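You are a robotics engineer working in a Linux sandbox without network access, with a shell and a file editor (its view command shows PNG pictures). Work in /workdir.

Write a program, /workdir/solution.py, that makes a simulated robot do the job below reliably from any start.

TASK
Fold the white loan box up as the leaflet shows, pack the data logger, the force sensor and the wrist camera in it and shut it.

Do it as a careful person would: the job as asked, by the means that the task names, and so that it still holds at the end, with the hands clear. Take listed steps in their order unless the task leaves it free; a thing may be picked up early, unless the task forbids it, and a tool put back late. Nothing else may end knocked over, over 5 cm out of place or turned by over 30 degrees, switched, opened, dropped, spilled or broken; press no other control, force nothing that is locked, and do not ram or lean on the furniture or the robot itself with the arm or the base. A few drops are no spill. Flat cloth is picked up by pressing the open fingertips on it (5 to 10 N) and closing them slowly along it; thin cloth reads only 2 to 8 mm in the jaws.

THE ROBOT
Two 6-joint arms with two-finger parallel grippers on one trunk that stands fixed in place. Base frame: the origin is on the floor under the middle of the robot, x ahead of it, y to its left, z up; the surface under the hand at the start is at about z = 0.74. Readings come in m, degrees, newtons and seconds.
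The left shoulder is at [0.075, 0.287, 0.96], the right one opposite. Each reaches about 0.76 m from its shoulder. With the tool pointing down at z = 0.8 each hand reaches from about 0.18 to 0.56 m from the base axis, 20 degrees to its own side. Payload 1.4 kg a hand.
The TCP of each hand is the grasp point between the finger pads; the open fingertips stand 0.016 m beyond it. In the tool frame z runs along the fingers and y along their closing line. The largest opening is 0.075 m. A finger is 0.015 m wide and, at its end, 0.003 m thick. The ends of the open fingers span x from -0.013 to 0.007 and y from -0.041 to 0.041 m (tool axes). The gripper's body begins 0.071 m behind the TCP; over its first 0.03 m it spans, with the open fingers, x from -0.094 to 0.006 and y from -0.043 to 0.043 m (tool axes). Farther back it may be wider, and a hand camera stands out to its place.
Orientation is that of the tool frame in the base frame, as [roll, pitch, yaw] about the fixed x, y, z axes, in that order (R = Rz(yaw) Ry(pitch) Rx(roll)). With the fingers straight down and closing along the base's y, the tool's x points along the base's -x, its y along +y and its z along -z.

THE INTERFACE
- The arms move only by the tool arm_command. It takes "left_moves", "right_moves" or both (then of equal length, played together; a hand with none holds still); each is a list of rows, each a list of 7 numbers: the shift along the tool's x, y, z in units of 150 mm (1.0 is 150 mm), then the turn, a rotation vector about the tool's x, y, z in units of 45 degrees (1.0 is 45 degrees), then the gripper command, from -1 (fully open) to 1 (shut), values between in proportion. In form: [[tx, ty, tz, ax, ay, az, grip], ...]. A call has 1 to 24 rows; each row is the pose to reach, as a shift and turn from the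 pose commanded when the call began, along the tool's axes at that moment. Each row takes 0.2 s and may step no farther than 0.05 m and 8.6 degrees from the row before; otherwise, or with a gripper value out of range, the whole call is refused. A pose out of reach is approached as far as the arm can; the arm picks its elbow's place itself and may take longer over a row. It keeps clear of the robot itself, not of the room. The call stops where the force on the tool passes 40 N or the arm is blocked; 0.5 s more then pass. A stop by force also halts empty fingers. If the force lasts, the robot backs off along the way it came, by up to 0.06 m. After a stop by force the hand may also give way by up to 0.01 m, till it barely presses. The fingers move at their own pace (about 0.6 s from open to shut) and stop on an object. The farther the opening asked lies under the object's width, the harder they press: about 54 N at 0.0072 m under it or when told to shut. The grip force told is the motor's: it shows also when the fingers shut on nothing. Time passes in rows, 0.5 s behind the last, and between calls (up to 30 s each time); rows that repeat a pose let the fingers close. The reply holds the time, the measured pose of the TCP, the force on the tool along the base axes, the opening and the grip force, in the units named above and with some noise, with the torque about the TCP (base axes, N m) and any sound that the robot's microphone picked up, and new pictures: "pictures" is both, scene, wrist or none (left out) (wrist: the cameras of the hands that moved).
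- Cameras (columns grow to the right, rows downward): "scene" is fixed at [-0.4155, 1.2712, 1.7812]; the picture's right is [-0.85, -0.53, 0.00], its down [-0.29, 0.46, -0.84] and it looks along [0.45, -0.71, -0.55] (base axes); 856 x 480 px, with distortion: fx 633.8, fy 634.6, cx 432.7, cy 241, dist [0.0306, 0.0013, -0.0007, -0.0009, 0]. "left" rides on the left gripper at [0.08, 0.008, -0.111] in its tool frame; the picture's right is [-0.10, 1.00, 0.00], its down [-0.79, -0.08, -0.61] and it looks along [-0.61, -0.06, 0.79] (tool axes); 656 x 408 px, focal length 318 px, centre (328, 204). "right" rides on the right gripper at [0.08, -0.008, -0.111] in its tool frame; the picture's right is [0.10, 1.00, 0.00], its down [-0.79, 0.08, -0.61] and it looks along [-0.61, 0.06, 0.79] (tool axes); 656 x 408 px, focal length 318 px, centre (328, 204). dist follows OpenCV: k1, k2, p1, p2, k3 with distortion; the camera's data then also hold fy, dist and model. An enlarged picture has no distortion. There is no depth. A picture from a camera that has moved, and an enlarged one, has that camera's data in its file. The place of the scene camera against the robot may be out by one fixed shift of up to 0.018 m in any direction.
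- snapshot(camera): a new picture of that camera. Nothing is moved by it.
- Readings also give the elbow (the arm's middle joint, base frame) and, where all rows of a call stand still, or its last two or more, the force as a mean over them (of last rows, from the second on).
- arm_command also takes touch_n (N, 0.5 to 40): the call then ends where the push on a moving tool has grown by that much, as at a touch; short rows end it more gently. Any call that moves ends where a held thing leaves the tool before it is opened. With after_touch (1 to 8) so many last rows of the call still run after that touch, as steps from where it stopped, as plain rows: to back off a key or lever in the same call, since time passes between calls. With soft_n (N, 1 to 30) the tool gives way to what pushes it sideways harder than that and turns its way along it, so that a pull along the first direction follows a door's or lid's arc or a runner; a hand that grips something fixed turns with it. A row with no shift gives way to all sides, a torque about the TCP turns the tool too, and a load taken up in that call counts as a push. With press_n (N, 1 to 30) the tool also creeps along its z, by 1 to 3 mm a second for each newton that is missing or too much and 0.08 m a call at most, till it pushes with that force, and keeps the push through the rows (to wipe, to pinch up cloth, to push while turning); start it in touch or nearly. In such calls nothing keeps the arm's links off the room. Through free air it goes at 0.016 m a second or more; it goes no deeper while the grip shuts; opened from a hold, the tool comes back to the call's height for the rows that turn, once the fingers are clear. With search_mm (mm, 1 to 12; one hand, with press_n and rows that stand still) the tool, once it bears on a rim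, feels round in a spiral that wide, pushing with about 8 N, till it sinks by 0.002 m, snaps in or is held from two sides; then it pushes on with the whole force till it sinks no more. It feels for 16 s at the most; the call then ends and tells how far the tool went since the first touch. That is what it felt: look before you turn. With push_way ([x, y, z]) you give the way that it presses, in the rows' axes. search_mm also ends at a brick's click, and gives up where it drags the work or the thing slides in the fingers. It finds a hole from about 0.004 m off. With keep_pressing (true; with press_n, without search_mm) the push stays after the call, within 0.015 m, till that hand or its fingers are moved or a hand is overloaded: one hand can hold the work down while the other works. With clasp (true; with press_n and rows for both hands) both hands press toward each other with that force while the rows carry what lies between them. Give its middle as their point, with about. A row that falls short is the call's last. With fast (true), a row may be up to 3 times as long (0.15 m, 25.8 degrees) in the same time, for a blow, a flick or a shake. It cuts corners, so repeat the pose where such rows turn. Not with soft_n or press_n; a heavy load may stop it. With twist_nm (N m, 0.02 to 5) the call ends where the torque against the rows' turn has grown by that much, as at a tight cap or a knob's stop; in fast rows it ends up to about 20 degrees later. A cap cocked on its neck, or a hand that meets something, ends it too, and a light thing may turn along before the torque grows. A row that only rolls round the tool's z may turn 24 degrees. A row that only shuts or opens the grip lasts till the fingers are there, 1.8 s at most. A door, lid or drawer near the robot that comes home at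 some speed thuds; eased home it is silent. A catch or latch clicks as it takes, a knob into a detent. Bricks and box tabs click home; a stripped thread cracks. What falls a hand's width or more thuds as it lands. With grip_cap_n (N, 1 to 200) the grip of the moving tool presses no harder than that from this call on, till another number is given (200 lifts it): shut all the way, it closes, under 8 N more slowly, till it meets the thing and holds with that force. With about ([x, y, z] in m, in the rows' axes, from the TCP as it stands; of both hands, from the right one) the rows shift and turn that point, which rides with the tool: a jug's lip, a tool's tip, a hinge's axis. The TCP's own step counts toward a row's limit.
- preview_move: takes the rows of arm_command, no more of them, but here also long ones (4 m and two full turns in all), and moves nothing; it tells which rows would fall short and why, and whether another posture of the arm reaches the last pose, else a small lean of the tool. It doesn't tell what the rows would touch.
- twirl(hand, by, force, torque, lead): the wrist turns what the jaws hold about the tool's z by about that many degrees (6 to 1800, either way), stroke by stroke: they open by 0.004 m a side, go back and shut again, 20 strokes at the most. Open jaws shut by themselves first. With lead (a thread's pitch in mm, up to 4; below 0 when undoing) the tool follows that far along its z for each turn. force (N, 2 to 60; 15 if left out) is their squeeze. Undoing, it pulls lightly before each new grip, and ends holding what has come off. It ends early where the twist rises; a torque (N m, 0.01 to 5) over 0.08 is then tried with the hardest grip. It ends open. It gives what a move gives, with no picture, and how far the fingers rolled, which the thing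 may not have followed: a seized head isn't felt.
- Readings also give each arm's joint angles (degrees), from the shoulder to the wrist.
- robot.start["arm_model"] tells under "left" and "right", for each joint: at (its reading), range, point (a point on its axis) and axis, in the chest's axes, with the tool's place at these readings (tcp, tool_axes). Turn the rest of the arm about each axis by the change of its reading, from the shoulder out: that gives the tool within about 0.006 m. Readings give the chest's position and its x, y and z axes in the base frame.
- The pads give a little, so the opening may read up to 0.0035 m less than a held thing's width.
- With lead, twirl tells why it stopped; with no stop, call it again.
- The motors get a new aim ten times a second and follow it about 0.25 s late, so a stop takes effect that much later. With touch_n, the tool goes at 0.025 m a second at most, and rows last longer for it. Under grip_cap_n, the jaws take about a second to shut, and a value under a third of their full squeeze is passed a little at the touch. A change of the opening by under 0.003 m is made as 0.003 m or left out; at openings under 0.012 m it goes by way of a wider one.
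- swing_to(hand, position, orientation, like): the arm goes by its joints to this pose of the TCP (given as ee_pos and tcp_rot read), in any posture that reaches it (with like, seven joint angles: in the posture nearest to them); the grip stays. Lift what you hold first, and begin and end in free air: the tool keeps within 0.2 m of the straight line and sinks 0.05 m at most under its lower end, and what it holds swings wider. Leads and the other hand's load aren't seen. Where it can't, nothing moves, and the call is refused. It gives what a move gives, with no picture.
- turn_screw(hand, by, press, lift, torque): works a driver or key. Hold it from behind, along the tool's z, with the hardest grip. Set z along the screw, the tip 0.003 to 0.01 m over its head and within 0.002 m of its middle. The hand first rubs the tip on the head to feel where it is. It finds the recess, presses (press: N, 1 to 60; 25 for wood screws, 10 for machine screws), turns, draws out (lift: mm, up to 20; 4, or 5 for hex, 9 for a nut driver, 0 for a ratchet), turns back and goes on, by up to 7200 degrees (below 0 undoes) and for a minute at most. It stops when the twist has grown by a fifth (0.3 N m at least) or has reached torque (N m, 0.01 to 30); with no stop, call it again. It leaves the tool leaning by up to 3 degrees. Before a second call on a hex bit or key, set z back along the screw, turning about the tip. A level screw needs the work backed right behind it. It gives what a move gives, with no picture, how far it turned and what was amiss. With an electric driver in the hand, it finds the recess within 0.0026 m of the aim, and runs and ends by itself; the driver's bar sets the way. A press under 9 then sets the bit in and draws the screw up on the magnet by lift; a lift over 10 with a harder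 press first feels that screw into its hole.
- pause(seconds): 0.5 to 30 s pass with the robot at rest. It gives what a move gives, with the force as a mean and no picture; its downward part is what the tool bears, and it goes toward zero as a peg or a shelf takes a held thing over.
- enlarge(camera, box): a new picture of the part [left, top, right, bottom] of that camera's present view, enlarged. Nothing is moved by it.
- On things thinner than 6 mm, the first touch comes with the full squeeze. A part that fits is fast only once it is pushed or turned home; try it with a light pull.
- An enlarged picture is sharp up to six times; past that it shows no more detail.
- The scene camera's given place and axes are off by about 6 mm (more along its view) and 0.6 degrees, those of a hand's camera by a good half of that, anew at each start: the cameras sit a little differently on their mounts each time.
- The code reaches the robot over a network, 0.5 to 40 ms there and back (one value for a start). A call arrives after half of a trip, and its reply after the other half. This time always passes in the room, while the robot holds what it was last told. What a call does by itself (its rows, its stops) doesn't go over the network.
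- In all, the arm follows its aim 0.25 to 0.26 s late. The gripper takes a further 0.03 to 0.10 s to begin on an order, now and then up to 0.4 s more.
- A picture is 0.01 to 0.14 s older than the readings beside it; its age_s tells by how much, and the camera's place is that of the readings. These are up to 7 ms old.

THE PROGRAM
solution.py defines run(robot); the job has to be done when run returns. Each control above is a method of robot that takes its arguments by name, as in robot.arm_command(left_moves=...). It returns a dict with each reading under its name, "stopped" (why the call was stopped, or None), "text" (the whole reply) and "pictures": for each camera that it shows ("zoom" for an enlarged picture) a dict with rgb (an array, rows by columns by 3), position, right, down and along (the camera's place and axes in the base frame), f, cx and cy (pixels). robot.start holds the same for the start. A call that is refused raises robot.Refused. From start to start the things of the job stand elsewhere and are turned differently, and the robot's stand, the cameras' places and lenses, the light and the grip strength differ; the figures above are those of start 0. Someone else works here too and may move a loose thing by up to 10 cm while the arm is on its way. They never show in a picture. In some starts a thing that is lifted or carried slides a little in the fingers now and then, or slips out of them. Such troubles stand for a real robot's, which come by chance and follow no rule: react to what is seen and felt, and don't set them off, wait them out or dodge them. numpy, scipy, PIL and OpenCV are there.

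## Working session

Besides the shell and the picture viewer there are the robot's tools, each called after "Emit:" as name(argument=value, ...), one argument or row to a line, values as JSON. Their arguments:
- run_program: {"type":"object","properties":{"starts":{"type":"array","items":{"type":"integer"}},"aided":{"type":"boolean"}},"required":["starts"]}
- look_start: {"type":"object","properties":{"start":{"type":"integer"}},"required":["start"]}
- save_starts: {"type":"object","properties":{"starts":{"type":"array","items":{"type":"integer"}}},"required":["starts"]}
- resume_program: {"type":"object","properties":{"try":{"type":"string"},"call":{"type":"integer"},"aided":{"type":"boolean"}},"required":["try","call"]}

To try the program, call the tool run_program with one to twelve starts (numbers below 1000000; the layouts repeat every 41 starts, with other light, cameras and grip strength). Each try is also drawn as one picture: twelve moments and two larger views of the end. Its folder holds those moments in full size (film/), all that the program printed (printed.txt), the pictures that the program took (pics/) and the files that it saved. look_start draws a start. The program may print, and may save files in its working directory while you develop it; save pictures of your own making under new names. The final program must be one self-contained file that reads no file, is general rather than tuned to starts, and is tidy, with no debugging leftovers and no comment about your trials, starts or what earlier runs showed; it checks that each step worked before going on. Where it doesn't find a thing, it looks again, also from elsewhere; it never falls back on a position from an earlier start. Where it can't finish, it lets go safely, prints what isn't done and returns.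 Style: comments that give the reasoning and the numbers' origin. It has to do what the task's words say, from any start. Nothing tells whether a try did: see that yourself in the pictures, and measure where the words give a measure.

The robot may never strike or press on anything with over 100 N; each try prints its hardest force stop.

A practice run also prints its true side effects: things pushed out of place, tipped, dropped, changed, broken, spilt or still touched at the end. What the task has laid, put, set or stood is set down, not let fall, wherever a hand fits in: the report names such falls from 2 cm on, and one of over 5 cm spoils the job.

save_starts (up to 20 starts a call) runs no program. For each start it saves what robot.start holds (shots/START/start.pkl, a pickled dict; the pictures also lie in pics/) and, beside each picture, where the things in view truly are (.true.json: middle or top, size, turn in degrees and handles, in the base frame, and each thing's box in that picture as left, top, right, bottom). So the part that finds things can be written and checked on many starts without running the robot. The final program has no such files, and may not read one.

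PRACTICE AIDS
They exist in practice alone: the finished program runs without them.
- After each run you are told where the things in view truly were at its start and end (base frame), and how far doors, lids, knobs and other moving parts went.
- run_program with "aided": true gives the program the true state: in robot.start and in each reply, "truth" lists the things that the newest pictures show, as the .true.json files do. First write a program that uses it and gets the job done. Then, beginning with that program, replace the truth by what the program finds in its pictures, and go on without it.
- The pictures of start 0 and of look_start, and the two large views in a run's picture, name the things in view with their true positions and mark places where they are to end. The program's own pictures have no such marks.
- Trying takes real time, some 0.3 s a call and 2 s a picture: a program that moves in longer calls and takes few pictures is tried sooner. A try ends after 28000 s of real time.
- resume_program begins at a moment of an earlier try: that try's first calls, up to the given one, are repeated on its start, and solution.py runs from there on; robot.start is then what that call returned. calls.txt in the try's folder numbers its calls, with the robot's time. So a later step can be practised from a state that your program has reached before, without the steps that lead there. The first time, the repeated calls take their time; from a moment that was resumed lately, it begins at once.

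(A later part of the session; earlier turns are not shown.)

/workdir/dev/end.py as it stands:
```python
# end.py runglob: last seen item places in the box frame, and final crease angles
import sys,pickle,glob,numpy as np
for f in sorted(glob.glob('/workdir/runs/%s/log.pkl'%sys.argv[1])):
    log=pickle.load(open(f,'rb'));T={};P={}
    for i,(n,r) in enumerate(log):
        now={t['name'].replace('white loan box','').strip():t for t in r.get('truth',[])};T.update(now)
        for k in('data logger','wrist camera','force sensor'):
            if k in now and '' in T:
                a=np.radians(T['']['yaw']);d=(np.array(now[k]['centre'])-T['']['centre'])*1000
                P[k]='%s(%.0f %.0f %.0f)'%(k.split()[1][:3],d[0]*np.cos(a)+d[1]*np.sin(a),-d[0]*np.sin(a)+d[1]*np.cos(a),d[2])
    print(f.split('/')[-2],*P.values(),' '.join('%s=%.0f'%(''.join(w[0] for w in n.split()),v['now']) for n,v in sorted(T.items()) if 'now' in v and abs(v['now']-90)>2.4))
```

Emit:
run_program(
  starts=[193,194,197,198,199,200,201,203,204,167],
  aided=true,
)

```text
start 193: the program ran to its end; ended at 1079 s after 561 calls; force stops 0; side effects: none; picture: runs/076_start193/film.png
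truly, at the start (base frame, m): white loan box middle [0.411, 0.115, 0.741], turned -14.0 degrees; data logger middle [0.288, -0.161, 0.75], turned 80.0 degrees; white loan box inside top [0.411, 0.117, 0.743], turned -14.0 degrees; force sensor middle [0.379, -0.184, 0.75], turned 4.0 degrees; wrist camera middle [0.491, -0.223, 0.75], turned -62.0 degrees; white loan box left front ear middle [0.277, 0.037, 0.741], turned to -0.0 degrees (shut 90.0, open 0.0); white loan box left side middle [0.303, 0.141, 0.741], turned to 0.0 degrees (shut 90.0, open 0.0); white loan box front wall middle [0.385, 0.012, 0.741], turned to -0.0 degrees (shut 90.0, open 0.0); white loan box wall top middle [0.379, -0.015, 0.741], turned to -0.0 degrees (shut 90.0, open 0.0); white loan box inner wall middle [0.372, -0.042, 0.741], turned to 0.0 degrees (shut 90.0, open 0.0); white loan box left back ear middle [0.328, 0.244, 0.741], turned to 0.0 degrees (shut 90.0, open 0.0); white loan box back wall middle [0.436, 0.218, 0.741], turned to -0.0 degrees (shut 90.0, open 0.0); white loan box right front ear middle [0.493, -0.016, 0.741], turned to -0.0 degrees (shut 90.0, open 0.0); white loan box right side middle [0.519, 0.089, 0.741], turned to 0.0 degrees (shut 90.0, open 0.0); white loan box right back ear middle [0.543, 0.191, 0.741], turned to 0.0 degrees (shut 90.0, open 0.0); white loan box left lid wing middle [0.362, 0.343, 0.741], turned to 0.0 degrees (shut 90.0, open 0.0)
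truly, at the end (base frame, m): white loan box wall top middle [0.371, -0.054, 0.791], turned to 85.9 degrees (shut 90.0, open 0.0); white loan box front wall middle [0.371, -0.057, 0.766], turned to 89.4 degrees (shut 90.0, open 0.0); white loan box inner wall middle [0.371, -0.05, 0.767], turned to 93.3 degrees (shut 90.0, open 0.0); white loan box lid flap middle [0.371, -0.046, 0.768], turned to 87.0 degrees (shut 90.0, open 0.0); white loan box back wall middle [0.364, 0.107, 0.766], turned to 88.1 degrees (shut 90.0, open 0.0); white loan box lid middle [0.367, 0.031, 0.789], turned to 92.8 degrees (shut 90.0, open 0.0); white loan box left lid wing middle [0.285, 0.025, 0.77], turned to 87.8 degrees (shut 90.0, open 0.0); white loan box left side middle [0.281, 0.021, 0.766], turned to 89.3 degrees (shut 90.0, open 0.0); white loan box right side middle [0.454, 0.029, 0.766], turned to 89.3 degrees (shut 90.0, open 0.0)
truly, parts that move: white loan box left front ear turns from 90 (shut) to 0 (open) degrees: -0 at the start, -5.7 to 149.9 on the way, 89.6 at the end; white loan box left side turns from 90 (shut) to 0 (open) degrees: 0 at the start, 0 to 138.5 on the way, 89.3 at the end; white loan box front wall turns from 90 (shut) to 0 (open) degrees: -0 at the start, -3.1 to 90.7 on the way, 89.4 at the end; white loan box wall top turns from 90 (shut) to 0 (open) degrees: -0 at the start, -0 to 96.8 on the way, 85.9 at the end; white loan box inner wall turns from 90 (shut) to 0 (open) degrees: 0 at the start, 0 to 108 on the way, 93.3 at the end; white loan box left back ear turns from 90 (shut) to 0 (open) degrees: 0 at the start, -5.9 to 149.2 on the way, 90.3 at the end; white loan box back wall turns from 90 (shut) to 0 (open) degrees: -0 at the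 start, -4.9 to 90.5 on the way, 88.1 at the end; white loan box right front ear turns from 90 (shut) to 0 (open) degrees: -0 at the start, -9.4 to 148.6 on the way, 89.6 at the end
Could not fold the sides: the far side has stayed flat
The box is folded, packed and shut.

start 194: the program ran to its end; ended at 1077 s after 569 calls; force stops 0; side effects: none; picture: runs/076_start194/film.png
truly, at the start (base frame, m): white loan box middle [0.411, 0.214, 0.741], turned 22.0 degrees; data logger middle [0.627, -0.164, 0.75], turned 148.0 degrees; white loan box inside top [0.411, 0.216, 0.743], turned 22.0 degrees; force sensor middle [0.533, -0.114, 0.75], turned -113.0 degrees; wrist camera middle [0.426, -0.144, 0.75], turned -116.0 degrees; white loan box left side middle [0.309, 0.172, 0.741], turned to 0.0 degrees (shut 90.0, open 0.0); white loan box left front ear middle [0.35, 0.073, 0.741], turned to -0.0 degrees (shut 90.0, open 0.0); white loan box front wall middle [0.452, 0.116, 0.741], turned to -0.0 degrees (shut 90.0, open 0.0); white loan box wall top middle [0.463, 0.09, 0.741], turned to -0.0 degrees (shut 90.0, open 0.0); white loan box left back ear middle [0.268, 0.27, 0.741], turned to 0.0 degrees (shut 90.0, open 0.0); white loan box back wall middle [0.371, 0.313, 0.741], turned to -0.0 degrees (shut 90.0, open 0.0); white loan box inner wall middle [0.473, 0.065, 0.741], turned to -0.0 degrees (shut 90.0, open 0.0); white loan box right side middle [0.514, 0.257, 0.741], turned to -0.0 degrees (shut 90.0, open 0.0); white loan box right front ear middle [0.555, 0.158, 0.741], turned to -0.0 degrees (shut 90.0, open 0.0); white loan box right back ear middle [0.474, 0.355, 0.741], turned to 0.0 degrees (shut 90.0,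 open 0.0); white loan box left lid wing middle [0.238, 0.37, 0.741], turned to 0.0 degrees (shut 90.0, open 0.0)
truly, at the end (base frame, m): white loan box wall top middle [0.378, -0.05, 0.791], turned to 85.0 degrees (shut 90.0, open 0.0); white loan box front wall middle [0.379, -0.053, 0.766], turned to 89.4 degrees (shut 90.0, open 0.0); white loan box inner wall middle [0.378, -0.046, 0.767], turned to 94.2 degrees (shut 90.0, open 0.0); white loan box back wall middle [0.367, 0.11, 0.766], turned to 88.8 degrees (shut 90.0, open 0.0); white loan box left side middle [0.286, 0.022, 0.766], turned to 89.4 degrees (shut 90.0, open 0.0); white loan box left lid wing middle [0.29, 0.026, 0.77], turned to 87.8 degrees (shut 90.0, open 0.0); white loan box lid middle [0.372, 0.034, 0.789], turned to 92.6 degrees (shut 90.0, open 0.0); white loan box right side middle [0.459, 0.035, 0.766], turned to 89.4 degrees (shut 90.0, open 0.0)
truly, parts that move: white loan box left side turns from 90 (shut) to 0 (open) degrees: 0 at the start, -0.1 to 138.6 on the way, 89.4 at the end; white loan box left front ear turns from 90 (shut) to 0 (open) degrees: -0 at the start, -5.9 to 150 on the way, 89.6 at the end; white loan box front wall turns from 90 (shut) to 0 (open) degrees: -0 at the start, -3.4 to 90.7 on the way, 89.4 at the end; white loan box wall top turns from 90 (shut) to 0 (open) degrees: -0 at the start, -0.1 to 96.3 on the way, 85 at the end; white loan box left back ear turns from 90 (shut) to 0 (open) degrees: 0 at the start, -6.1 to 148.7 on the way, 91.3 at the end; white loan box back wall turns from 90 (shut) to 0 (open) degrees: -0 at the start, -3.4 to 90.5 on the way, 88.8 at the end; white loan box inner wall turns from 90 (shut) to 0 (open) degrees: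 -0 at the start, -0 to 108.6 on the way, 94.2 at the end; white loan box right side turns from 90 (shut) to 0 (open) degrees: -0 at the start, -0 to 139.7 on the way, 89.4 at the end
The box is folded, packed and shut.

start 197: the program ran to its end; ended at 1059 s after 557 calls; force stops 0; side effects: none; picture: runs/076_start197/film.png
truly, at the start (base frame, m): white loan box middle [0.3, 0.041, 0.741], turned 2.0 degrees; data logger middle [0.534, -0.25, 0.75], turned 100.0 degrees; white loan box inside top [0.3, 0.042, 0.743], turned 2.0 degrees; force sensor middle [0.429, -0.241, 0.75], turned -153.0 degrees; wrist camera middle [0.329, -0.229, 0.75], turned -15.0 degrees; white loan box front wall middle [0.303, -0.066, 0.741], turned to -0.0 degrees (shut 90.0, open 0.0); white loan box left side middle [0.189, 0.037, 0.741], turned to 0.0 degrees (shut 90.0, open 0.0); white loan box wall top middle [0.304, -0.094, 0.741], turned to -0.0 degrees (shut 90.0, open 0.0); white loan box left front ear middle [0.193, -0.071, 0.741], turned to -0.0 degrees (shut 90.0, open 0.0); white loan box inner wall middle [0.305, -0.121, 0.741], turned to 0.0 degrees (shut 90.0, open 0.0); white loan box back wall middle [0.296, 0.147, 0.741], turned to -0.0 degrees (shut 90.0, open 0.0); white loan box right side middle [0.411, 0.044, 0.741], turned to 0.0 degrees (shut 90.0, open 0.0); white loan box right front ear middle [0.414, -0.063, 0.741], turned to -0.0 degrees (shut 90.0, open 0.0); white loan box left back ear middle [0.185, 0.142, 0.741], turned to 0.0 degrees (shut 90.0, open 0.0); white loan box right back ear middle [0.407, 0.15, 0.741], turned to 0.0 degrees (shut 90.0, open 0.0); white loan box lid middle [0.292, 0.248, 0.741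], turned to 0.0 degrees (shut 90.0, open 0.0)
truly, at the end (base frame, m): white loan box wall top middle [0.375, -0.059, 0.791], turned to 85.1 degrees (shut 90.0, open 0.0); white loan box front wall middle [0.375, -0.062, 0.766], turned to 89.4 degrees (shut 90.0, open 0.0); white loan box inner wall middle [0.375, -0.055, 0.767], turned to 94.1 degrees (shut 90.0, open 0.0); white loan box back wall middle [0.367, 0.102, 0.766], turned to 87.6 degrees (shut 90.0, open 0.0); white loan box left side middle [0.285, 0.016, 0.766], turned to 89.6 degrees (shut 90.0, open 0.0); white loan box lid middle [0.371, 0.027, 0.787], turned to 94.8 degrees (shut 90.0, open 0.0); white loan box left lid wing middle [0.288, 0.02, 0.768], turned to 87.9 degrees (shut 90.0, open 0.0); white loan box right side middle [0.458, 0.024, 0.766], turned to 90.0 degrees (shut 90.0, open 0.0); leaflet middle [0.697, 0.107, 0.873], turned -95.0 degrees
truly, parts that move: white loan box front wall turns from 90 (shut) to 0 (open) degrees: -0 at the start, -2.6 to 90.6 on the way, 89.4 at the end; white loan box left side turns from 90 (shut) to 0 (open) degrees: 0 at the start, 0 to 139.2 on the way, 89.6 at the end; white loan box wall top turns from 90 (shut) to 0 (open) degrees: -0 at the start, -0 to 98 on the way, 85.1 at the end; white loan box left front ear turns from 90 (shut) to 0 (open) degrees: -0 at the start, -6.7 to 149.8 on the way, 89.6 at the end; white loan box inner wall turns from 90 (shut) to 0 (open) degrees: 0 at the start, 0 to 108.5 on the way, 94.1 at the end; white loan box back wall turns from 90 (shut) to 0 (open) degrees: -0 at the start, -5.1 to 90.5 on the way, 87.6 at the end; white loan box right side turns from 90 (shut) to 0 (open) degrees: 0 at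 the start, 0 to 139 on the way, 90 at the end; white loan box right front ear turns from 90 (shut) to 0 (open) degrees: -0 at the start, -6.4 to 148.1 on the way, 89.6 at the end
Could not make room: stopped in row 7 (right hand): the held thing left the tool; the commanded pose is now the measured one
Could not make room: stopped in row 1 (right hand): the held thing left the tool; the commanded pose is now the measured one
Could not make room: a finger has landed on something beside the data logger
The box is folded, packed and shut.

start 198: the program ran to its end; ended at 1031 s after 535 calls; force stops 0; side effects: none; picture: runs/076_start198/film.png
truly, at the start (base frame, m): white loan box middle [0.378, 0.063, 0.741], turned 7.0 degrees; data logger middle [0.459, -0.249, 0.75], turned 129.0 degrees; white loan box inside top [0.378, 0.064, 0.743], turned 7.0 degrees; force sensor middle [0.331, -0.225, 0.75], turned 71.0 degrees; wrist camera middle [0.237, -0.079, 0.75], turned 23.0 degrees; white loan box left side middle [0.268, 0.05, 0.741], turned to 0.0 degrees (shut 90.0, open 0.0); white loan box left back ear middle [0.256, 0.155, 0.741], turned to 0.0 degrees (shut 90.0, open 0.0); white loan box left front ear middle [0.28, -0.057, 0.741], turned to -0.0 degrees (shut 90.0, open 0.0); white loan box inner wall middle [0.397, -0.098, 0.741], turned to 0.0 degrees (shut 90.0, open 0.0); white loan box back wall middle [0.366, 0.168, 0.741], turned to -0.0 degrees (shut 90.0, open 0.0); white loan box front wall middle [0.39, -0.043, 0.741], turned to -0.0 degrees (shut 90.0, open 0.0); white loan box wall top middle [0.393, -0.071, 0.741], turned to -0.0 degrees (shut 90.0, open 0.0); white loan box left lid wing middle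 [0.254, 0.26, 0.741], turned to 0.0 degrees (shut 90.0, open 0.0); white loan box right side middle [0.489, 0.075, 0.741], turned to 0.0 degrees (shut 90.0, open 0.0); white loan box lid middle [0.355, 0.269, 0.741], turned to 0.0 degrees (shut 90.0, open 0.0); white loan box right back ear middle [0.476, 0.18, 0.741], turned to 0.0 degrees (shut 90.0, open 0.0)
truly, at the end (base frame, m): white loan box wall top middle [0.377, -0.06, 0.791], turned to 84.8 degrees (shut 90.0, open 0.0); white loan box front wall middle [0.377, -0.063, 0.766], turned to 89.4 degrees (shut 90.0, open 0.0); white loan box inner wall middle [0.377, -0.056, 0.767], turned to 94.3 degrees (shut 90.0, open 0.0); white loan box left back ear middle [0.312, 0.095, 0.766], turned to 89.4 degrees (shut 90.0, open 0.0); white loan box back wall middle [0.371, 0.101, 0.766], turned to 87.5 degrees (shut 90.0, open 0.0); white loan box lid middle [0.374, 0.025, 0.788], turned to 94.1 degrees (shut 90.0, open 0.0); white loan box left side middle [0.288, 0.015, 0.766], turned to 89.5 degrees (shut 90.0, open 0.0); white loan box left lid wing middle [0.291, 0.02, 0.769], turned to 87.8 degrees (shut 90.0, open 0.0); white loan box right side middle [0.461, 0.022, 0.766], turned to 89.5 degrees (shut 90.0, open 0.0); leaflet middle [0.694, 0.259, 0.873], turned -84.0 degrees
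truly, parts that move: white loan box left side turns from 90 (shut) to 0 (open) degrees: 0 at the start, 0 to 138.5 on the way, 89.5 at the end; white loan box left back ear turns from 90 (shut) to 0 (open) degrees: 0 at the start, -5.9 to 149.5 on the way, 89.4 at the end; white loan box left front ear turns from 90 (shut) to 0 (open) degrees: -0 at the start, -5.7 to 149.7 on the way, 89.6 at the end; white loan box inner wall turns from 90 (shut) to 0 (open) degrees: 0 at the start, 0 to 110.2 on the way, 94.3 at the end; white loan box back wall turns from 90 (shut) to 0 (open) degrees: -0 at the start, -4.1 to 90.5 on the way, 87.5 at the end; white loan box front wall turns from 90 (shut) to 0 (open) degrees: -0 at the start, -3.2 to 90.6 on the way, 89.4 at the end; white loan box wall top turns from 90 (shut) to 0 (open) degrees: -0 at the start, -0 to 97.2 on the way, 84.8 at the end; white loan box left lid wing turns from 90 (shut) to 0 (open) degrees: 0 at the start, 0 to 144.2 on the way, 87.8 at the end
Could not fold the sides: the far side has stayed flat
The box is folded, packed and shut.

start 199: the program ran to its end; ended at 1047 s after 554 calls; force stops 0; side effects: none; picture: runs/076_start199/film.png
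truly, at the start (base frame, m): white loan box middle [0.365, 0.119, 0.741], turned 22.0 degrees; data logger middle [0.526, -0.301, 0.75], turned 16.0 degrees; white loan box inside top [0.365, 0.12, 0.743], turned 22.0 degrees; force sensor middle [0.364, -0.276, 0.75], turned 100.0 degrees; wrist camera middle [0.257, -0.261, 0.75], turned 109.0 degrees; white loan box left front ear middle [0.303, -0.023, 0.741], turned to -0.0 degrees (shut 90.0, open 0.0); white loan box left side middle [0.263, 0.077, 0.741], turned to 0.0 degrees (shut 90.0, open 0.0); white loan box front wall middle [0.406, 0.02, 0.741], turned to -0.0 degrees (shut 90.0, open 0.0); white loan box wall top middle [0.416, -0.006, 0.741], turned to -0.0 degrees (shut 90.0, open 0.0); white loan box inner wall middle [0.426, -0.031, 0.741], turned to -0.0 degrees (shut 90.0, open 0.0); white loan box left back ear middle [0.223, 0.175, 0.741], turned to 0.0 degrees (shut 90.0, open 0.0); white loan box back wall middle [0.325, 0.217, 0.741], turned to -0.0 degrees (shut 90.0, open 0.0); white loan box right front ear middle [0.509, 0.061, 0.741], turned to -0.0 degrees (shut 90.0, open 0.0); white loan box right side middle [0.468, 0.16, 0.741], turned to -0.0 degrees (shut 90.0, open 0.0); white loan box left lid wing middle [0.193, 0.275, 0.741], turned to 0.0 degrees (shut 90.0, open 0.0); white loan box right back ear middle [0.428, 0.258, 0.741], turned to 0.0 degrees (shut 90.0, open 0.0)
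truly, at the end (base frame, m): white loan box wall top middle [0.375, -0.061, 0.791], turned to 85.7 degrees (shut 90.0, open 0.0); white loan box front wall middle [0.375, -0.065, 0.766], turned to 89.4 degrees (shut 90.0, open 0.0); white loan box inner wall middle [0.375, -0.057, 0.767], turned to 93.5 degrees (shut 90.0, open 0.0); white loan box back wall middle [0.375, 0.1, 0.766], turned to 88.6 degrees (shut 90.0, open 0.0); white loan box lid middle [0.375, 0.024, 0.788], turned to 93.5 degrees (shut 90.0, open 0.0); white loan box left side middle [0.288, 0.017, 0.766], turned to 89.5 degrees (shut 90.0, open 0.0); white loan box left lid wing middle [0.292, 0.021, 0.769], turned to 87.9 degrees (shut 90.0, open 0.0); white loan box right side middle [0.462, 0.018, 0.766], turned to 89.5 degrees (shut 90.0, open 0.0)
truly, parts that move: white loan box left front ear turns from 90 (shut) to 0 (open) degrees: -0 at the start, -6.4 to 149.3 on the way, 89.6 at the end; white loan box left side turns from 90 (shut) to 0 (open) degrees: 0 at the start, 0 to 138.9 on the way, 89.5 at the end; white loan box front wall turns from 90 (shut) to 0 (open) degrees: -0 at the start, -4.5 to 90.7 on the way, 89.4 at the end; white loan box wall top turns from 90 (shut) to 0 (open) degrees: -0 at the start, -0 to 97 on the way, 85.7 at the end; white loan box inner wall turns from 90 (shut) to 0 (open) degrees: -0 at the start, -0 to 110.4 on the way, 93.5 at the end; white loan box left back ear turns from 90 (shut) to 0 (open) degrees: 0 at the start, -6.6 to 149.3 on the way, 91 at the end; white loan box back wall turns from 90 (shut) to 0 (open) degrees: -0 at the start, -5.7 to 90.5 on the way, 88.6 at the end; white loan box right front ear turns from 90 (shut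) to 0 (open) degrees: -0 at the start, -7.6 to 149 on the way, 89.6 at the end
Could not make room: a move fell short
Could not make room: a move fell short
The box is folded, packed and shut.

start 200: the program ran to its end; ended at 1158 s after 575 calls; force stops 0; side effects: none; picture: runs/076_start200/film.png
truly, at the start (base frame, m): white loan box middle [0.417, 0.155, 0.741], turned -10.0 degrees; data logger middle [0.532, -0.22, 0.75], turned -4.0 degrees; white loan box inside top [0.417, 0.157, 0.743], turned -10.0 degrees; force sensor middle [0.535, -0.119, 0.75], turned 171.0 degrees; wrist camera middle [0.375, -0.161, 0.75], turned 135.0 degrees; white loan box left front ear middle [0.29, 0.067, 0.741], turned to -0.0 degrees (shut 90.0, open 0.0); white loan box left side middle [0.307, 0.173, 0.741], turned to 0.0 degrees (shut 90.0, open 0.0); white loan box front wall middle [0.399, 0.05, 0.741], turned to -0.0 degrees (shut 90.0, open 0.0); white loan box wall top middle [0.395, 0.023, 0.741], turned to -0.0 degrees (shut 90.0, open 0.0); white loan box inner wall middle [0.39, -0.004, 0.741], turned to 0.0 degrees (shut 90.0, open 0.0); white loan box left back ear middle [0.325, 0.278, 0.741], turned to 0.0 degrees (shut 90.0, open 0.0); white loan box back wall middle [0.435, 0.26, 0.741], turned to -0.0 degrees (shut 90.0, open 0.0); white loan box right front ear middle [0.508, 0.03, 0.741], turned to -0.0 degrees (shut 90.0, open 0.0); white loan box right side middle [0.527, 0.136, 0.741], turned to 0.0 degrees (shut 90.0, open 0.0); white loan box left lid wing middle [0.353, 0.379, 0.741], turned to 0.0 degrees (shut 90.0, open 0.0); white loan box right back ear middle [0.544, 0.241, 0.741], turned to 0.0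 degrees (shut 90.0, open 0.0)
truly, at the end (base frame, m): white loan box wall top middle [0.382, -0.056, 0.791], turned to 85.6 degrees (shut 90.0, open 0.0); white loan box front wall middle [0.382, -0.06, 0.766], turned to 89.4 degrees (shut 90.0, open 0.0); white loan box lid flap middle [0.382, -0.048, 0.771], turned to 87.4 degrees (shut 90.0, open 0.0); white loan box inner wall middle [0.382, -0.053, 0.767], turned to 93.5 degrees (shut 90.0, open 0.0); white loan box left back ear middle [0.324, 0.101, 0.766], turned to 89.8 degrees (shut 90.0, open 0.0); white loan box back wall middle [0.383, 0.105, 0.766], turned to 87.6 degrees (shut 90.0, open 0.0); white loan box lid middle [0.383, 0.029, 0.791], turned to 92.3 degrees (shut 90.0, open 0.0); white loan box left lid wing middle [0.3, 0.027, 0.772], turned to 87.7 degrees (shut 90.0, open 0.0); white loan box left side middle [0.296, 0.023, 0.766], turned to 89.2 degrees (shut 90.0, open 0.0); white loan box right side middle [0.47, 0.021, 0.766], turned to 89.2 degrees (shut 90.0, open 0.0)
truly, parts that move: white loan box left front ear turns from 90 (shut) to 0 (open) degrees: -0 at the start, -6.7 to 149.8 on the way, 89.6 at the end; white loan box left side turns from 90 (shut) to 0 (open) degrees: 0 at the start, 0 to 139.3 on the way, 89.2 at the end; white loan box front wall turns from 90 (shut) to 0 (open) degrees: -0 at the start, -2.5 to 90.6 on the way, 89.4 at the end; white loan box wall top turns from 90 (shut) to 0 (open) degrees: -0 at the start, -0 to 96.2 on the way, 85.6 at the end; white loan box inner wall turns from 90 (shut) to 0 (open) degrees: 0 at the start, 0 to 109.2 on the way, 93.5 at the end; white loan box left back ear turns from 90 (shut) to 0 (open) degrees: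 0 at the start, -6.8 to 148.8 on the way, 89.8 at the end; white loan box back wall turns from 90 (shut) to 0 (open) degrees: -0 at the start, -4.5 to 90.5 on the way, 87.6 at the end; white loan box right front ear turns from 90 (shut) to 0 (open) degrees: -0 at the start, -9.2 to 148.2 on the way, 89.6 at the end
The box is folded, packed and shut.

start 201: the program ran to its end; ended at 988 s after 503 calls; force stops 0; side effects: none; picture: runs/076_start201/film.png
truly, at the start (base frame, m): white loan box middle [0.424, 0.14, 0.741], turned 4.0 degrees; data logger middle [0.428, -0.309, 0.75], turned 136.0 degrees; white loan box inside top [0.424, 0.142, 0.743], turned 4.0 degrees; force sensor middle [0.464, -0.139, 0.75], turned 46.0 degrees; wrist camera middle [0.592, -0.167, 0.75], turned -69.0 degrees; white loan box left side middle [0.314, 0.132, 0.741], turned to 0.0 degrees (shut 90.0, open 0.0); white loan box left front ear middle [0.321, 0.025, 0.741], turned to -0.0 degrees (shut 90.0, open 0.0); white loan box front wall middle [0.432, 0.034, 0.741], turned to -0.0 degrees (shut 90.0, open 0.0); white loan box wall top middle [0.434, 0.006, 0.741], turned to -0.0 degrees (shut 90.0, open 0.0); white loan box left back ear middle [0.306, 0.238, 0.741], turned to 0.0 degrees (shut 90.0, open 0.0); white loan box inner wall middle [0.436, -0.021, 0.741], turned to 0.0 degrees (shut 90.0, open 0.0); white loan box back wall middle [0.417, 0.246, 0.741], turned to -0.0 degrees (shut 90.0, open 0.0); white loan box right side middle [0.535, 0.148, 0.741], turned to 0.0 degrees (shut 90.0, open 0.0); white loan box right front ear middle [0.543, 0.041, 0.741], turned to -0.0 degrees (shut 90.0, open 0.0); white loan box left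 lid wing middle [0.309, 0.343, 0.741], turned to 0.0 degrees (shut 90.0, open 0.0); white loan box right back ear middle [0.528, 0.253, 0.741], turned to 0.0 degrees (shut 90.0, open 0.0)
truly, at the end (base frame, m): white loan box wall top middle [0.385, -0.061, 0.791], turned to 85.8 degrees (shut 90.0, open 0.0); white loan box front wall middle [0.385, -0.065, 0.766], turned to 89.4 degrees (shut 90.0, open 0.0); white loan box inner wall middle [0.385, -0.057, 0.767], turned to 93.4 degrees (shut 90.0, open 0.0); white loan box lid flap middle [0.385, -0.053, 0.769], turned to 87.8 degrees (shut 90.0, open 0.0); white loan box back wall middle [0.38, 0.099, 0.766], turned to 88.6 degrees (shut 90.0, open 0.0); white loan box lid middle [0.382, 0.023, 0.79], turned to 92.1 degrees (shut 90.0, open 0.0); white loan box left lid wing middle [0.3, 0.018, 0.771], turned to 87.8 degrees (shut 90.0, open 0.0); white loan box left side middle [0.296, 0.015, 0.766], turned to 89.3 degrees (shut 90.0, open 0.0); white loan box right side middle [0.469, 0.02, 0.766], turned to 89.3 degrees (shut 90.0, open 0.0)
truly, parts that move: white loan box left side turns from 90 (shut) to 0 (open) degrees: 0 at the start, 0 to 138.2 on the way, 89.3 at the end; white loan box left front ear turns from 90 (shut) to 0 (open) degrees: -0 at the start, -5.3 to 150.1 on the way, 89.6 at the end; white loan box front wall turns from 90 (shut) to 0 (open) degrees: -0 at the start, -4.1 to 90.6 on the way, 89.4 at the end; white loan box wall top turns from 90 (shut) to 0 (open) degrees: -0 at the start, -0 to 96 on the way, 85.8 at the end; white loan box left back ear turns from 90 (shut) to 0 (open) degrees: 0 at the start, -5.5 to 149.6 on the way, 91 at the end; white loan box inner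 wall turns from 90 (shut) to 0 (open) degrees: 0 at the start, 0 to 108.9 on the way, 93.4 at the end; white loan box back wall turns from 90 (shut) to 0 (open) degrees: -0 at the start, -3.3 to 90.5 on the way, 88.6 at the end; white loan box right side turns from 90 (shut) to 0 (open) degrees: 0 at the start, 0 to 140.1 on the way, 89.3 at the end
The box is folded, packed and shut.

start 203: the program ran to its end; ended at 1101 s after 554 calls; force stops 0; side effects: none; picture: runs/076_start203/film.png
truly, at the start (base frame, m): white loan box middle [0.433, -0.009, 0.741], turned 18.0 degrees; data logger middle [0.31, -0.236, 0.75], turned -68.0 degrees; white loan box inside top [0.432, -0.007, 0.743], turned 18.0 degrees; force sensor middle [0.537, -0.2, 0.75], turned -84.0 degrees; wrist camera middle [0.451, -0.336, 0.75], turned 180.0 degrees; white loan box left back ear middle [0.294, 0.057, 0.741], turned to 0.0 degrees (shut 90.0, open 0.0); white loan box left side middle [0.327, -0.044, 0.741], turned to 0.0 degrees (shut 90.0, open 0.0); white loan box left lid wing middle [0.271, 0.16, 0.741], turned to 0.0 degrees (shut 90.0, open 0.0); white loan box back wall middle [0.399, 0.092, 0.741], turned to -0.0 degrees (shut 90.0, open 0.0); white loan box lid middle [0.368, 0.188, 0.741], turned to 0.0 degrees (shut 90.0, open 0.0); white loan box left front ear middle [0.361, -0.146, 0.741], turned to -0.0 degrees (shut 90.0, open 0.0); white loan box lid flap middle [0.338, 0.28, 0.741], turned to 0.0 degrees (shut 90.0, open 0.0); white loan box right back ear middle [0.505, 0.126, 0.741], turned to 0.0 degrees (shut 90.0, open 0.0); white loan box front wall middle [0.466, -0.11, 0.741], turned to -0.0 degrees (shut 90.0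, open 0.0); white loan box inner wall middle [0.483, -0.162, 0.741], turned to 0.0 degrees (shut 90.0, open 0.0); white loan box right lid wing middle [0.463, 0.223, 0.741], turned to 0.0 degrees (shut 90.0, open 0.0)
truly, at the end (base frame, m): white loan box wall top middle [0.366, -0.062, 0.791], turned to 87.3 degrees (shut 90.0, open 0.0); white loan box front wall middle [0.366, -0.066, 0.766], turned to 89.4 degrees (shut 90.0, open 0.0); white loan box inner wall middle [0.366, -0.059, 0.767], turned to 91.8 degrees (shut 90.0, open 0.0); white loan box back wall middle [0.363, 0.099, 0.766], turned to 87.7 degrees (shut 90.0, open 0.0); white loan box left side middle [0.278, 0.014, 0.766], turned to 89.7 degrees (shut 90.0, open 0.0); white loan box lid middle [0.364, 0.023, 0.787], turned to 94.8 degrees (shut 90.0, open 0.0); white loan box left lid wing middle [0.282, 0.019, 0.768], turned to 87.9 degrees (shut 90.0, open 0.0); white loan box right side middle [0.451, 0.018, 0.766], turned to 89.7 degrees (shut 90.0, open 0.0)
truly, parts that move: white loan box left back ear turns from 90 (shut) to 0 (open) degrees: 0 at the start, -6.4 to 149.4 on the way, 89.7 at the end; white loan box left side turns from 90 (shut) to 0 (open) degrees: 0 at the start, 0 to 138.8 on the way, 89.7 at the end; white loan box left lid wing turns from 90 (shut) to 0 (open) degrees: 0 at the start, 0 to 146.7 on the way, 87.9 at the end; white loan box back wall turns from 90 (shut) to 0 (open) degrees: -0 at the start, -4.9 to 90.5 on the way, 87.7 at the end; white loan box lid turns from 90 (shut) to 0 (open) degrees: 0 at the start, -2.3 to 94.8 on the way, 94.8 at the end; white loan box left front ear turns from 90 (shut) to 0 (open) degrees: -0 at the start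, -6.2 to 149.1 on the way, 89.6 at the end; white loan box lid flap turns from 90 (shut) to 0 (open) degrees: 0 at the start, 0 to 106.3 on the way, 85 at the end; white loan box right back ear turns from 90 (shut) to 0 (open) degrees: 0 at the start, -7.8 to 148 on the way, 89.4 at the end
The box is folded, packed and shut.

start 204: the program ran to its end; ended at 1039 s after 545 calls; force stops 0; side effects: none; picture: runs/076_start204/film.png
truly, at the start (base frame, m): white loan box middle [0.299, 0.063, 0.741], turned 8.0 degrees; data logger middle [0.494, -0.115, 0.75], turned -139.0 degrees; white loan box inside top [0.299, 0.065, 0.743], turned 8.0 degrees; force sensor middle [0.294, -0.154, 0.75], turned 39.0 degrees; wrist camera middle [0.423, -0.246, 0.75], turned -156.0 degrees; white loan box left side middle [0.189, 0.049, 0.741], turned to 0.0 degrees (shut 90.0, open 0.0); white loan box front wall middle [0.313, -0.042, 0.741], turned to -0.0 degrees (shut 90.0, open 0.0); white loan box left front ear middle [0.203, -0.058, 0.741], turned to -0.0 degrees (shut 90.0, open 0.0); white loan box wall top middle [0.317, -0.07, 0.741], turned to -0.0 degrees (shut 90.0, open 0.0); white loan box inner wall middle [0.321, -0.097, 0.741], turned to -0.0 degrees (shut 90.0, open 0.0); white loan box back wall middle [0.285, 0.169, 0.741], turned to -0.0 degrees (shut 90.0, open 0.0); white loan box left back ear middle [0.175, 0.154, 0.741], turned to 0.0 degrees (shut 90.0, open 0.0); white loan box right side middle [0.41, 0.078, 0.741], turned to 0.0 degrees (shut 90.0, open 0.0); white loan box right front ear middle [0.424, -0.028, 0.741], turned to -0.0 degrees (shut 90.0, open 0.0); white loan box right back ear middle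 [0.395, 0.183, 0.741], turned to 0.0 degrees (shut 90.0, open 0.0); white loan box lid middle [0.272, 0.269, 0.741], turned to 0.0 degrees (shut 90.0, open 0.0)
truly, at the end (base frame, m): white loan box inside top [0.372, 0.023, 0.743], turned 2.0 degrees; white loan box wall top middle [0.375, -0.057, 0.791], turned to 86.1 degrees (shut 90.0, open 0.0); white loan box front wall middle [0.375, -0.06, 0.766], turned to 89.4 degrees (shut 90.0, open 0.0); white loan box inner wall middle [0.375, -0.053, 0.767], turned to 93.1 degrees (shut 90.0, open 0.0); white loan box lid flap middle [0.375, -0.049, 0.764], turned to 87.2 degrees (shut 90.0, open 0.0); white loan box back wall middle [0.37, 0.103, 0.766], turned to 89.6 degrees (shut 90.0, open 0.0); white loan box left side middle [0.286, 0.019, 0.766], turned to 89.6 degrees (shut 90.0, open 0.0); white loan box lid middle [0.372, 0.027, 0.787], turned to 92.9 degrees (shut 90.0, open 0.0); white loan box left lid wing middle [0.29, 0.022, 0.768], turned to 87.9 degrees (shut 90.0, open 0.0); white loan box right side middle [0.459, 0.024, 0.766], turned to 89.5 degrees (shut 90.0, open 0.0); leaflet middle [0.696, 0.228, 0.873], turned -91.0 degrees
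truly, parts that move: white loan box left side turns from 90 (shut) to 0 (open) degrees: 0 at the start, 0 to 138.7 on the way, 89.6 at the end; white loan box front wall turns from 90 (shut) to 0 (open) degrees: -0 at the start, -3 to 90.6 on the way, 89.4 at the end; white loan box left front ear turns from 90 (shut) to 0 (open) degrees: -0 at the start, -6 to 149.7 on the way, 89.6 at the end; white loan box wall top turns from 90 (shut) to 0 (open) degrees: -0 at the start, -0 to 96.7 on the way, 86.1 at the end; white loan box inner wall turns from 90 (shut) to 0 (open) degrees: -0 at the start, -0 to 108.6 on the way, 93.1 at the end; white loan box back wall turns from 90 (shut) to 0 (open) degrees: -0 at the start, -3.3 to 90.5 on the way, 89.6 at the end; white loan box left back ear turns from 90 (shut) to 0 (open) degrees: 0 at the start, -6.2 to 149.1 on the way, 92.3 at the end; white loan box right side turns from 90 (shut) to 0 (open) degrees: 0 at the start, 0 to 140.2 on the way, 89.5 at the end
Could not fold the sides: the far side has stayed flat
The box is folded, packed and shut.

start 167: the program ran to its end; ended at 1130 s after 588 calls; force stops 0; side effects: none; picture: runs/076_start167/film.png
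truly, at the start (base frame, m): white loan box middle [0.526, 0.044, 0.741], turned 28.0 degrees; data logger middle [0.763, -0.241, 0.75], turned -121.0 degrees; white loan box inside top [0.525, 0.045, 0.743], turned 28.0 degrees; force sensor middle [0.64, -0.189, 0.75], turned -62.0 degrees; wrist camera middle [0.544, -0.261, 0.75], turned 53.0 degrees; white loan box left front ear middle [0.478, -0.103, 0.741], turned to -0.0 degrees (shut 90.0, open 0.0); white loan box left back ear middle [0.378, 0.085, 0.741], turned to 0.0 degrees (shut 90.0, open 0.0); white loan box left lid wing middle [0.338, 0.182, 0.741], turned to 0.0 degrees (shut 90.0, open 0.0); white loan box left side middle [0.428, -0.009, 0.741], turned to 0.0 degrees (shut 90.0, open 0.0); white loan box back wall middle [0.476, 0.137, 0.741], turned to -0.0 degrees (shut 90.0, open 0.0); white loan box lid middle [0.428, 0.227, 0.741], turned to 0.0 degrees (shut 90.0, open 0.0); white loan box inner wall middle [0.602, -0.099, 0.741], turned to 0.0 degrees (shut 90.0, open 0.0); white loan box wall top middle [0.589, -0.075, 0.741], turned to -0.0 degrees (shut 90.0, open 0.0); white loan box front wall middle [0.576, -0.05, 0.741], turned to -0.0 degrees (shut 90.0, open 0.0); white loan box lid flap middle [0.383, 0.312, 0.741], turned to 0.0 degrees (shut 90.0, open 0.0); white loan box right lid wing middle [0.516, 0.277, 0.741], turned to 0.0 degrees (shut 90.0, open 0.0)
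truly, at the end (base frame, m): white loan box wall top middle [0.425, -0.053, 0.791], turned to 87.3 degrees (shut 90.0, open 0.0); white loan box front wall middle [0.425, -0.056, 0.766], turned to 89.4 degrees (shut 90.0, open 0.0); white loan box inner wall middle [0.425, -0.049, 0.767], turned to 91.9 degrees (shut 90.0, open 0.0); white loan box left back ear middle [0.362, 0.103, 0.766], turned to 89.7 degrees (shut 90.0, open 0.0); white loan box left side middle [0.336, 0.024, 0.766], turned to 89.6 degrees (shut 90.0, open 0.0); white loan box left lid wing middle [0.34, 0.029, 0.768], turned to 87.9 degrees (shut 90.0, open 0.0); white loan box back wall middle [0.421, 0.108, 0.766], turned to 87.6 degrees (shut 90.0, open 0.0); white loan box lid middle [0.423, 0.033, 0.787], turned to 94.9 degrees (shut 90.0, open 0.0); white loan box right side middle [0.509, 0.027, 0.766], turned to 90.5 degrees (shut 90.0, open 0.0)
truly, parts that move: white loan box left front ear turns from 90 (shut) to 0 (open) degrees: -0 at the start, -5.9 to 149.4 on the way, 89.6 at the end; white loan box left back ear turns from 90 (shut) to 0 (open) degrees: 0 at the start, -6.1 to 149.3 on the way, 89.7 at the end; white loan box left lid wing turns from 90 (shut) to 0 (open) degrees: 0 at the start, 0 to 149.4 on the way, 87.9 at the end; white loan box left side turns from 90 (shut) to 0 (open) degrees: 0 at the start, -0.2 to 138.6 on the way, 89.6 at the end; white loan box back wall turns from 90 (shut) to 0 (open) degrees: -0 at the start, -3.2 to 90.5 on the way, 87.6 at the end; white loan box lid turns from 90 (shut) to 0 (open) degrees: 0 at the start, -4.9 to 94.9 on the way, 94.9 at the end; white loan box inner wall turns from 90 (shut) to 0 (open) degrees: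 0 at the start, 0 to 109.1 on the way, 91.9 at the end; white loan box wall top turns from 90 (shut) to 0 (open) degrees: -0 at the start, -0 to 98.1 on the way, 87.3 at the end
Could not fold the wings: the far wing is not in the jaws, which read 0.0 mm
Could not fold the wings: the far wing is not in the jaws, which read 0.0 mm
The box is folded, packed and shut.
```

```bash
cd /workdir; rm -rf src_076; cp -r src src_076; python3 dev/end.py '076_*'; grep -B4 -A1 "#####.*short" runs/076_start199/trace.txt | cut -c1-330; echo; grep -B6 "#####.*wing" runs/076_start167/trace.txt | grep -v "fit" | cut -c1-200
```

```text
076_start167 log(-44 28 12) cam(-41 -30 12) sen(30 -10 12) bw=88 l=95 lf=85 wt=87
076_start193 log(-37 30 12) cam(-43 -31 12) sen(31 -6 12) iw=93 l=93 lf=87 rlw=87 wt=86
076_start194 log(-36 28 12) cam(-39 -32 12) sen(29 -7 12) iw=94 l=93 lf=87 wt=85
076_start197 log(-36 29 12) cam(-41 -30 12) sen(35 -10 12) bw=88 iw=94 l=95 lf=85 wt=85
076_start198 log(-33 28 12) cam(-34 -31 12) sen(34 -8 12) bw=88 iw=94 l=94 lf=86 rlw=87 wt=85
076_start199 log(-35 27 12) cam(-20 -30 12) sen(36 -7 12) iw=94 l=94 lf=86 wt=86
076_start200 log(-39 30 12) cam(-40 -31 12) sen(30 -6 12) bw=88 iw=94 lf=87 rlw=87 wt=86
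076_start201 log(-36 28 12) cam(-45 -31 12) sen(31 -8 12) iw=93 wt=86
076_start203 log(-33 30 12) cam(-39 -29 12) sen(34 -3 12) l=95 lf=85 rlw=88 wt=87
076_start204 log(-33 27 12) cam(-40 -33 12) sen(35 -5 12) iw=93 l=93 lf=87 wt=86
50 t65 look_out/view |[2 -6 1] -1/0
53 t74 approach/view |[2 -6 1] -1/0
54 t75 approach/view |[2 -6 1] -1/0
57 t80 clear_room/take r[216 -255 66] e F[1 -1 1] o74.9 |[2 -6 1] -1/0 STOP None["right hand out of reach, approached as far as the arm can: row 14 (row 14: the arm would meet the robot's body; short by 0.002 m and 7.0 degrees)"]
##### Could not make room: a move fell short
58 t80 let_go/regain |[2 -6 1] -1/0
--
62 t85 let_go/release r[214 -256 70] e[-2 -1 -4] F[0 0 -2] o74.9 |[2 -6 1] -1/0
63 t87 work/let_go r[310 -199 200] e[0 1 0] F[0 1 -1] o74.9 |[2 -6 1] -1/0
64 t90 approach/view |[2 -6 1] -1/0
67 t94 clear_room/take r[220 -262 67] e F[1 -1 1] o74.9 |[2 -6 1] -1/0 STOP None["right hand out of reach, approached as far as the arm can: row 13 (row 13: the arm would meet the robot's body; short by 0.001 m and 6.0 degrees)"]
##### Could not make room: a move fell short
68 t95 let_go/regain |[2 -6 1] -1/0

406 t786 hold_front/grip r[1 -79 18] e[1 -1 0] F[0 0 4] o8.7 |[8 6 2] 0/0
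408 t790 fold_wing/pinch_up l[72 224 217] e[-1 2 -3] F[-3 0 -1] o75.1 r[-7 -85 81] e[-20 -7 -12] F[-2 0 3] o8.7 |[5 0 66] 6/49
409 t792 pinch_up/grip l[57 216 149] e[1 -4 13] F[-1 1 6] o74.8 |[23 0 73] 2/50 l=3 rlw=-14 wt=84
410 t793 pinch_up/grip l[41 216 135] e[-4 -4 -1] F[3 2 1] o0.0 |[26 1 76] 2/51 bw=-2 l=0 rlw=-1
412 t795 pinch_up/release l[39 215 135] e[-3 0 0] F[0 0 2] o74.8 |[27 1 76] 2/51
413 t797 fold_wing/pinch_up l[42 216 197] e[0 0 -3] F[0 0 -2] o75.1 r[8 -75 19] e[7 3 1] F[-1 -1 2] o8.7 |[15 10 2] 0/0 bw=0
##### Could not fold the wings: the far wing is not in the jaws, which read 0.0 mm
--
426 t818 hold_front/grip r[0 -78 18] e[0 0 0] F[1 1 3] o8.7 |[7 7 2] 1/0
428 t822 fold_wing/pinch_up l[72 223 218] e[-1 1 -1] F[-4 0 0] o75.1 r[-6 -83 80] e[-19 -5 -12] F[-1 0 2] o8.7 |[6 3 67] 6/49
429 t824 pinch_up/grip l[56 217 148] e[-1 -4 12] F[-2 0 6] o74.8 |[22 2 72] 2/50 l=3 rlw=-13
430 t825 pinch_up/grip l[44 217 137] e[-2 -5 0] F[3 1 -1] o0.0 |[26 3 75] 2/51 bw=-2 l=0 rlw=-1
432 t828 pinch_up/release l[41 216 137] e[-3 -1 0] F[-2 0 0] o74.8 |[27 3 76] 2/51
433 t830 fold_wing/pinch_up l[43 216 200] e[0 0 0] F[1 1 -2] o75.1 r[9 -76 18] e[9 2 0] F[-1 -2 2] o8.7 |[18 8 2] 0/0 bw=0
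##### Could not fold the wings: the far wing is not in the jaws, which read 0.0 mm
```

```bash
cd /workdir && cat dev/t17.py; python3 dev/t17.py '076_*' '073_*' | cut -c1-220
```

```text
exec(open('/workdir/dev/lib.py').read())
for d in sorted(glob.glob('/workdir/runs/'+sys.argv[1])):
    log=pickle.load(open(d+'/log.pkl','rb'));A=arms();T={};held=None
    for i,(n,r) in enumerate(log):
        T.update({t['name'].replace('white loan box','').strip():t for t in r.get('truth',[])})
        if 'clock' not in r or 'fold_wing' not in r['where']: continue
        st=r['state']
        for a,(e,f) in zip(A,st['arms']):a.calibrate(np.array(e));a.read(r)
        hand=Frame(*A[1].pose(A[1].measured));box=spot(*st['box'])
        way=1 if st['plain']['folds'].get('near wing',0)>80 else -1
        if 'hold_front' in r['where']: held=hand.local(box.world(vec(way*WING,222,1.5)));c=0
        elif 'grip' in r['where'] and n=='arm_command':
            c+=1
            if c==1:
                w=T['right lid wing' if way>0 else 'left lid wing'];pv=np.array(w['pivot'])*1000-TABLE
                o='%s %d meas %s true %s tilt %.0f'%(d[-7:],way,box.local(hand.world(held)).round(),box.local(pv).round(),T['']['tilt'])
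            if c==2 and (way>0 or d[-1] in '13'):print(o,'tip',box.local(A[0].pose(A[0].measured)[0]).round(),'o%.1f'%A[0].opening,'w=%.0f'%T['right lid wing' if way>0 else 'left lid wing']['now'])
tart167 1 meas [ 64. 218. 136.] true [ 75. 210. 129.] tilt 50 tip [ 41. 216. 135.] o0.0 w=-1
tart167 1 meas [ 63. 220. 135.] true [ 75. 211. 128.] tilt 50 tip [ 44. 217. 137.] o0.0 w=-1
tart167 1 meas [ 40. 221. 117.] true [ 39. 215. 117.] tilt 49 tip [ 39. 221. 131.] o2.0 w=39
tart193 -1 meas [-43. 220. 137.] true [-51. 209. 133.] tilt 40 tip [-46. 221. 147.] o2.2 w=35
tart193 1 meas [ 69. 219. 138.] true [ 66. 208. 135.] tilt 54 tip [ 63. 219. 151.] o1.9 w=36
tart194 1 meas [ 69. 220. 140.] true [ 64. 218. 134.] tilt 54 tip [ 65. 220. 149.] o2.1 w=37
tart197 1 meas [ 67. 221. 138.] true [ 67. 204. 135.] tilt 53 tip [ 64. 221. 151.] o2.0 w=37
tart198 1 meas [ 69. 220. 142.] true [ 76. 207. 135.] tilt 54 tip [ 65. 220. 150.] o2.0 w=36
tart199 1 meas [ 68. 220. 139.] true [ 74. 200. 134.] tilt 53 tip [ 64. 221. 149.] o2.2 w=36
tart200 1 meas [ 67. 219. 136.] true [ 74. 203. 134.] tilt 53 tip [ 62. 218. 149.] o2.3 w=38
tart201 -1 meas [-42. 220. 135.] true [-37. 204. 132.] tilt 39 tip [-45. 222. 146.] o2.2 w=35
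tart201 1 meas [ 67. 220. 139.] true [ 79. 203. 134.] tilt 53 tip [ 63. 220. 148.] o2.2 w=36
tart203 -1 meas [-41. 220. 135.] true [-54. 207. 133.] tilt 39 tip [-43. 223. 147.] o2.2 w=36
tart203 1 meas [ 69. 220. 141.] true [ 59. 204. 135.] tilt 54 tip [ 64. 220. 154.] o2.2 w=37
tart204 1 meas [ 67. 219. 138.] true [ 64. 204. 135.] tilt 53 tip [ 64. 218. 150.] o2.2 w=37
```

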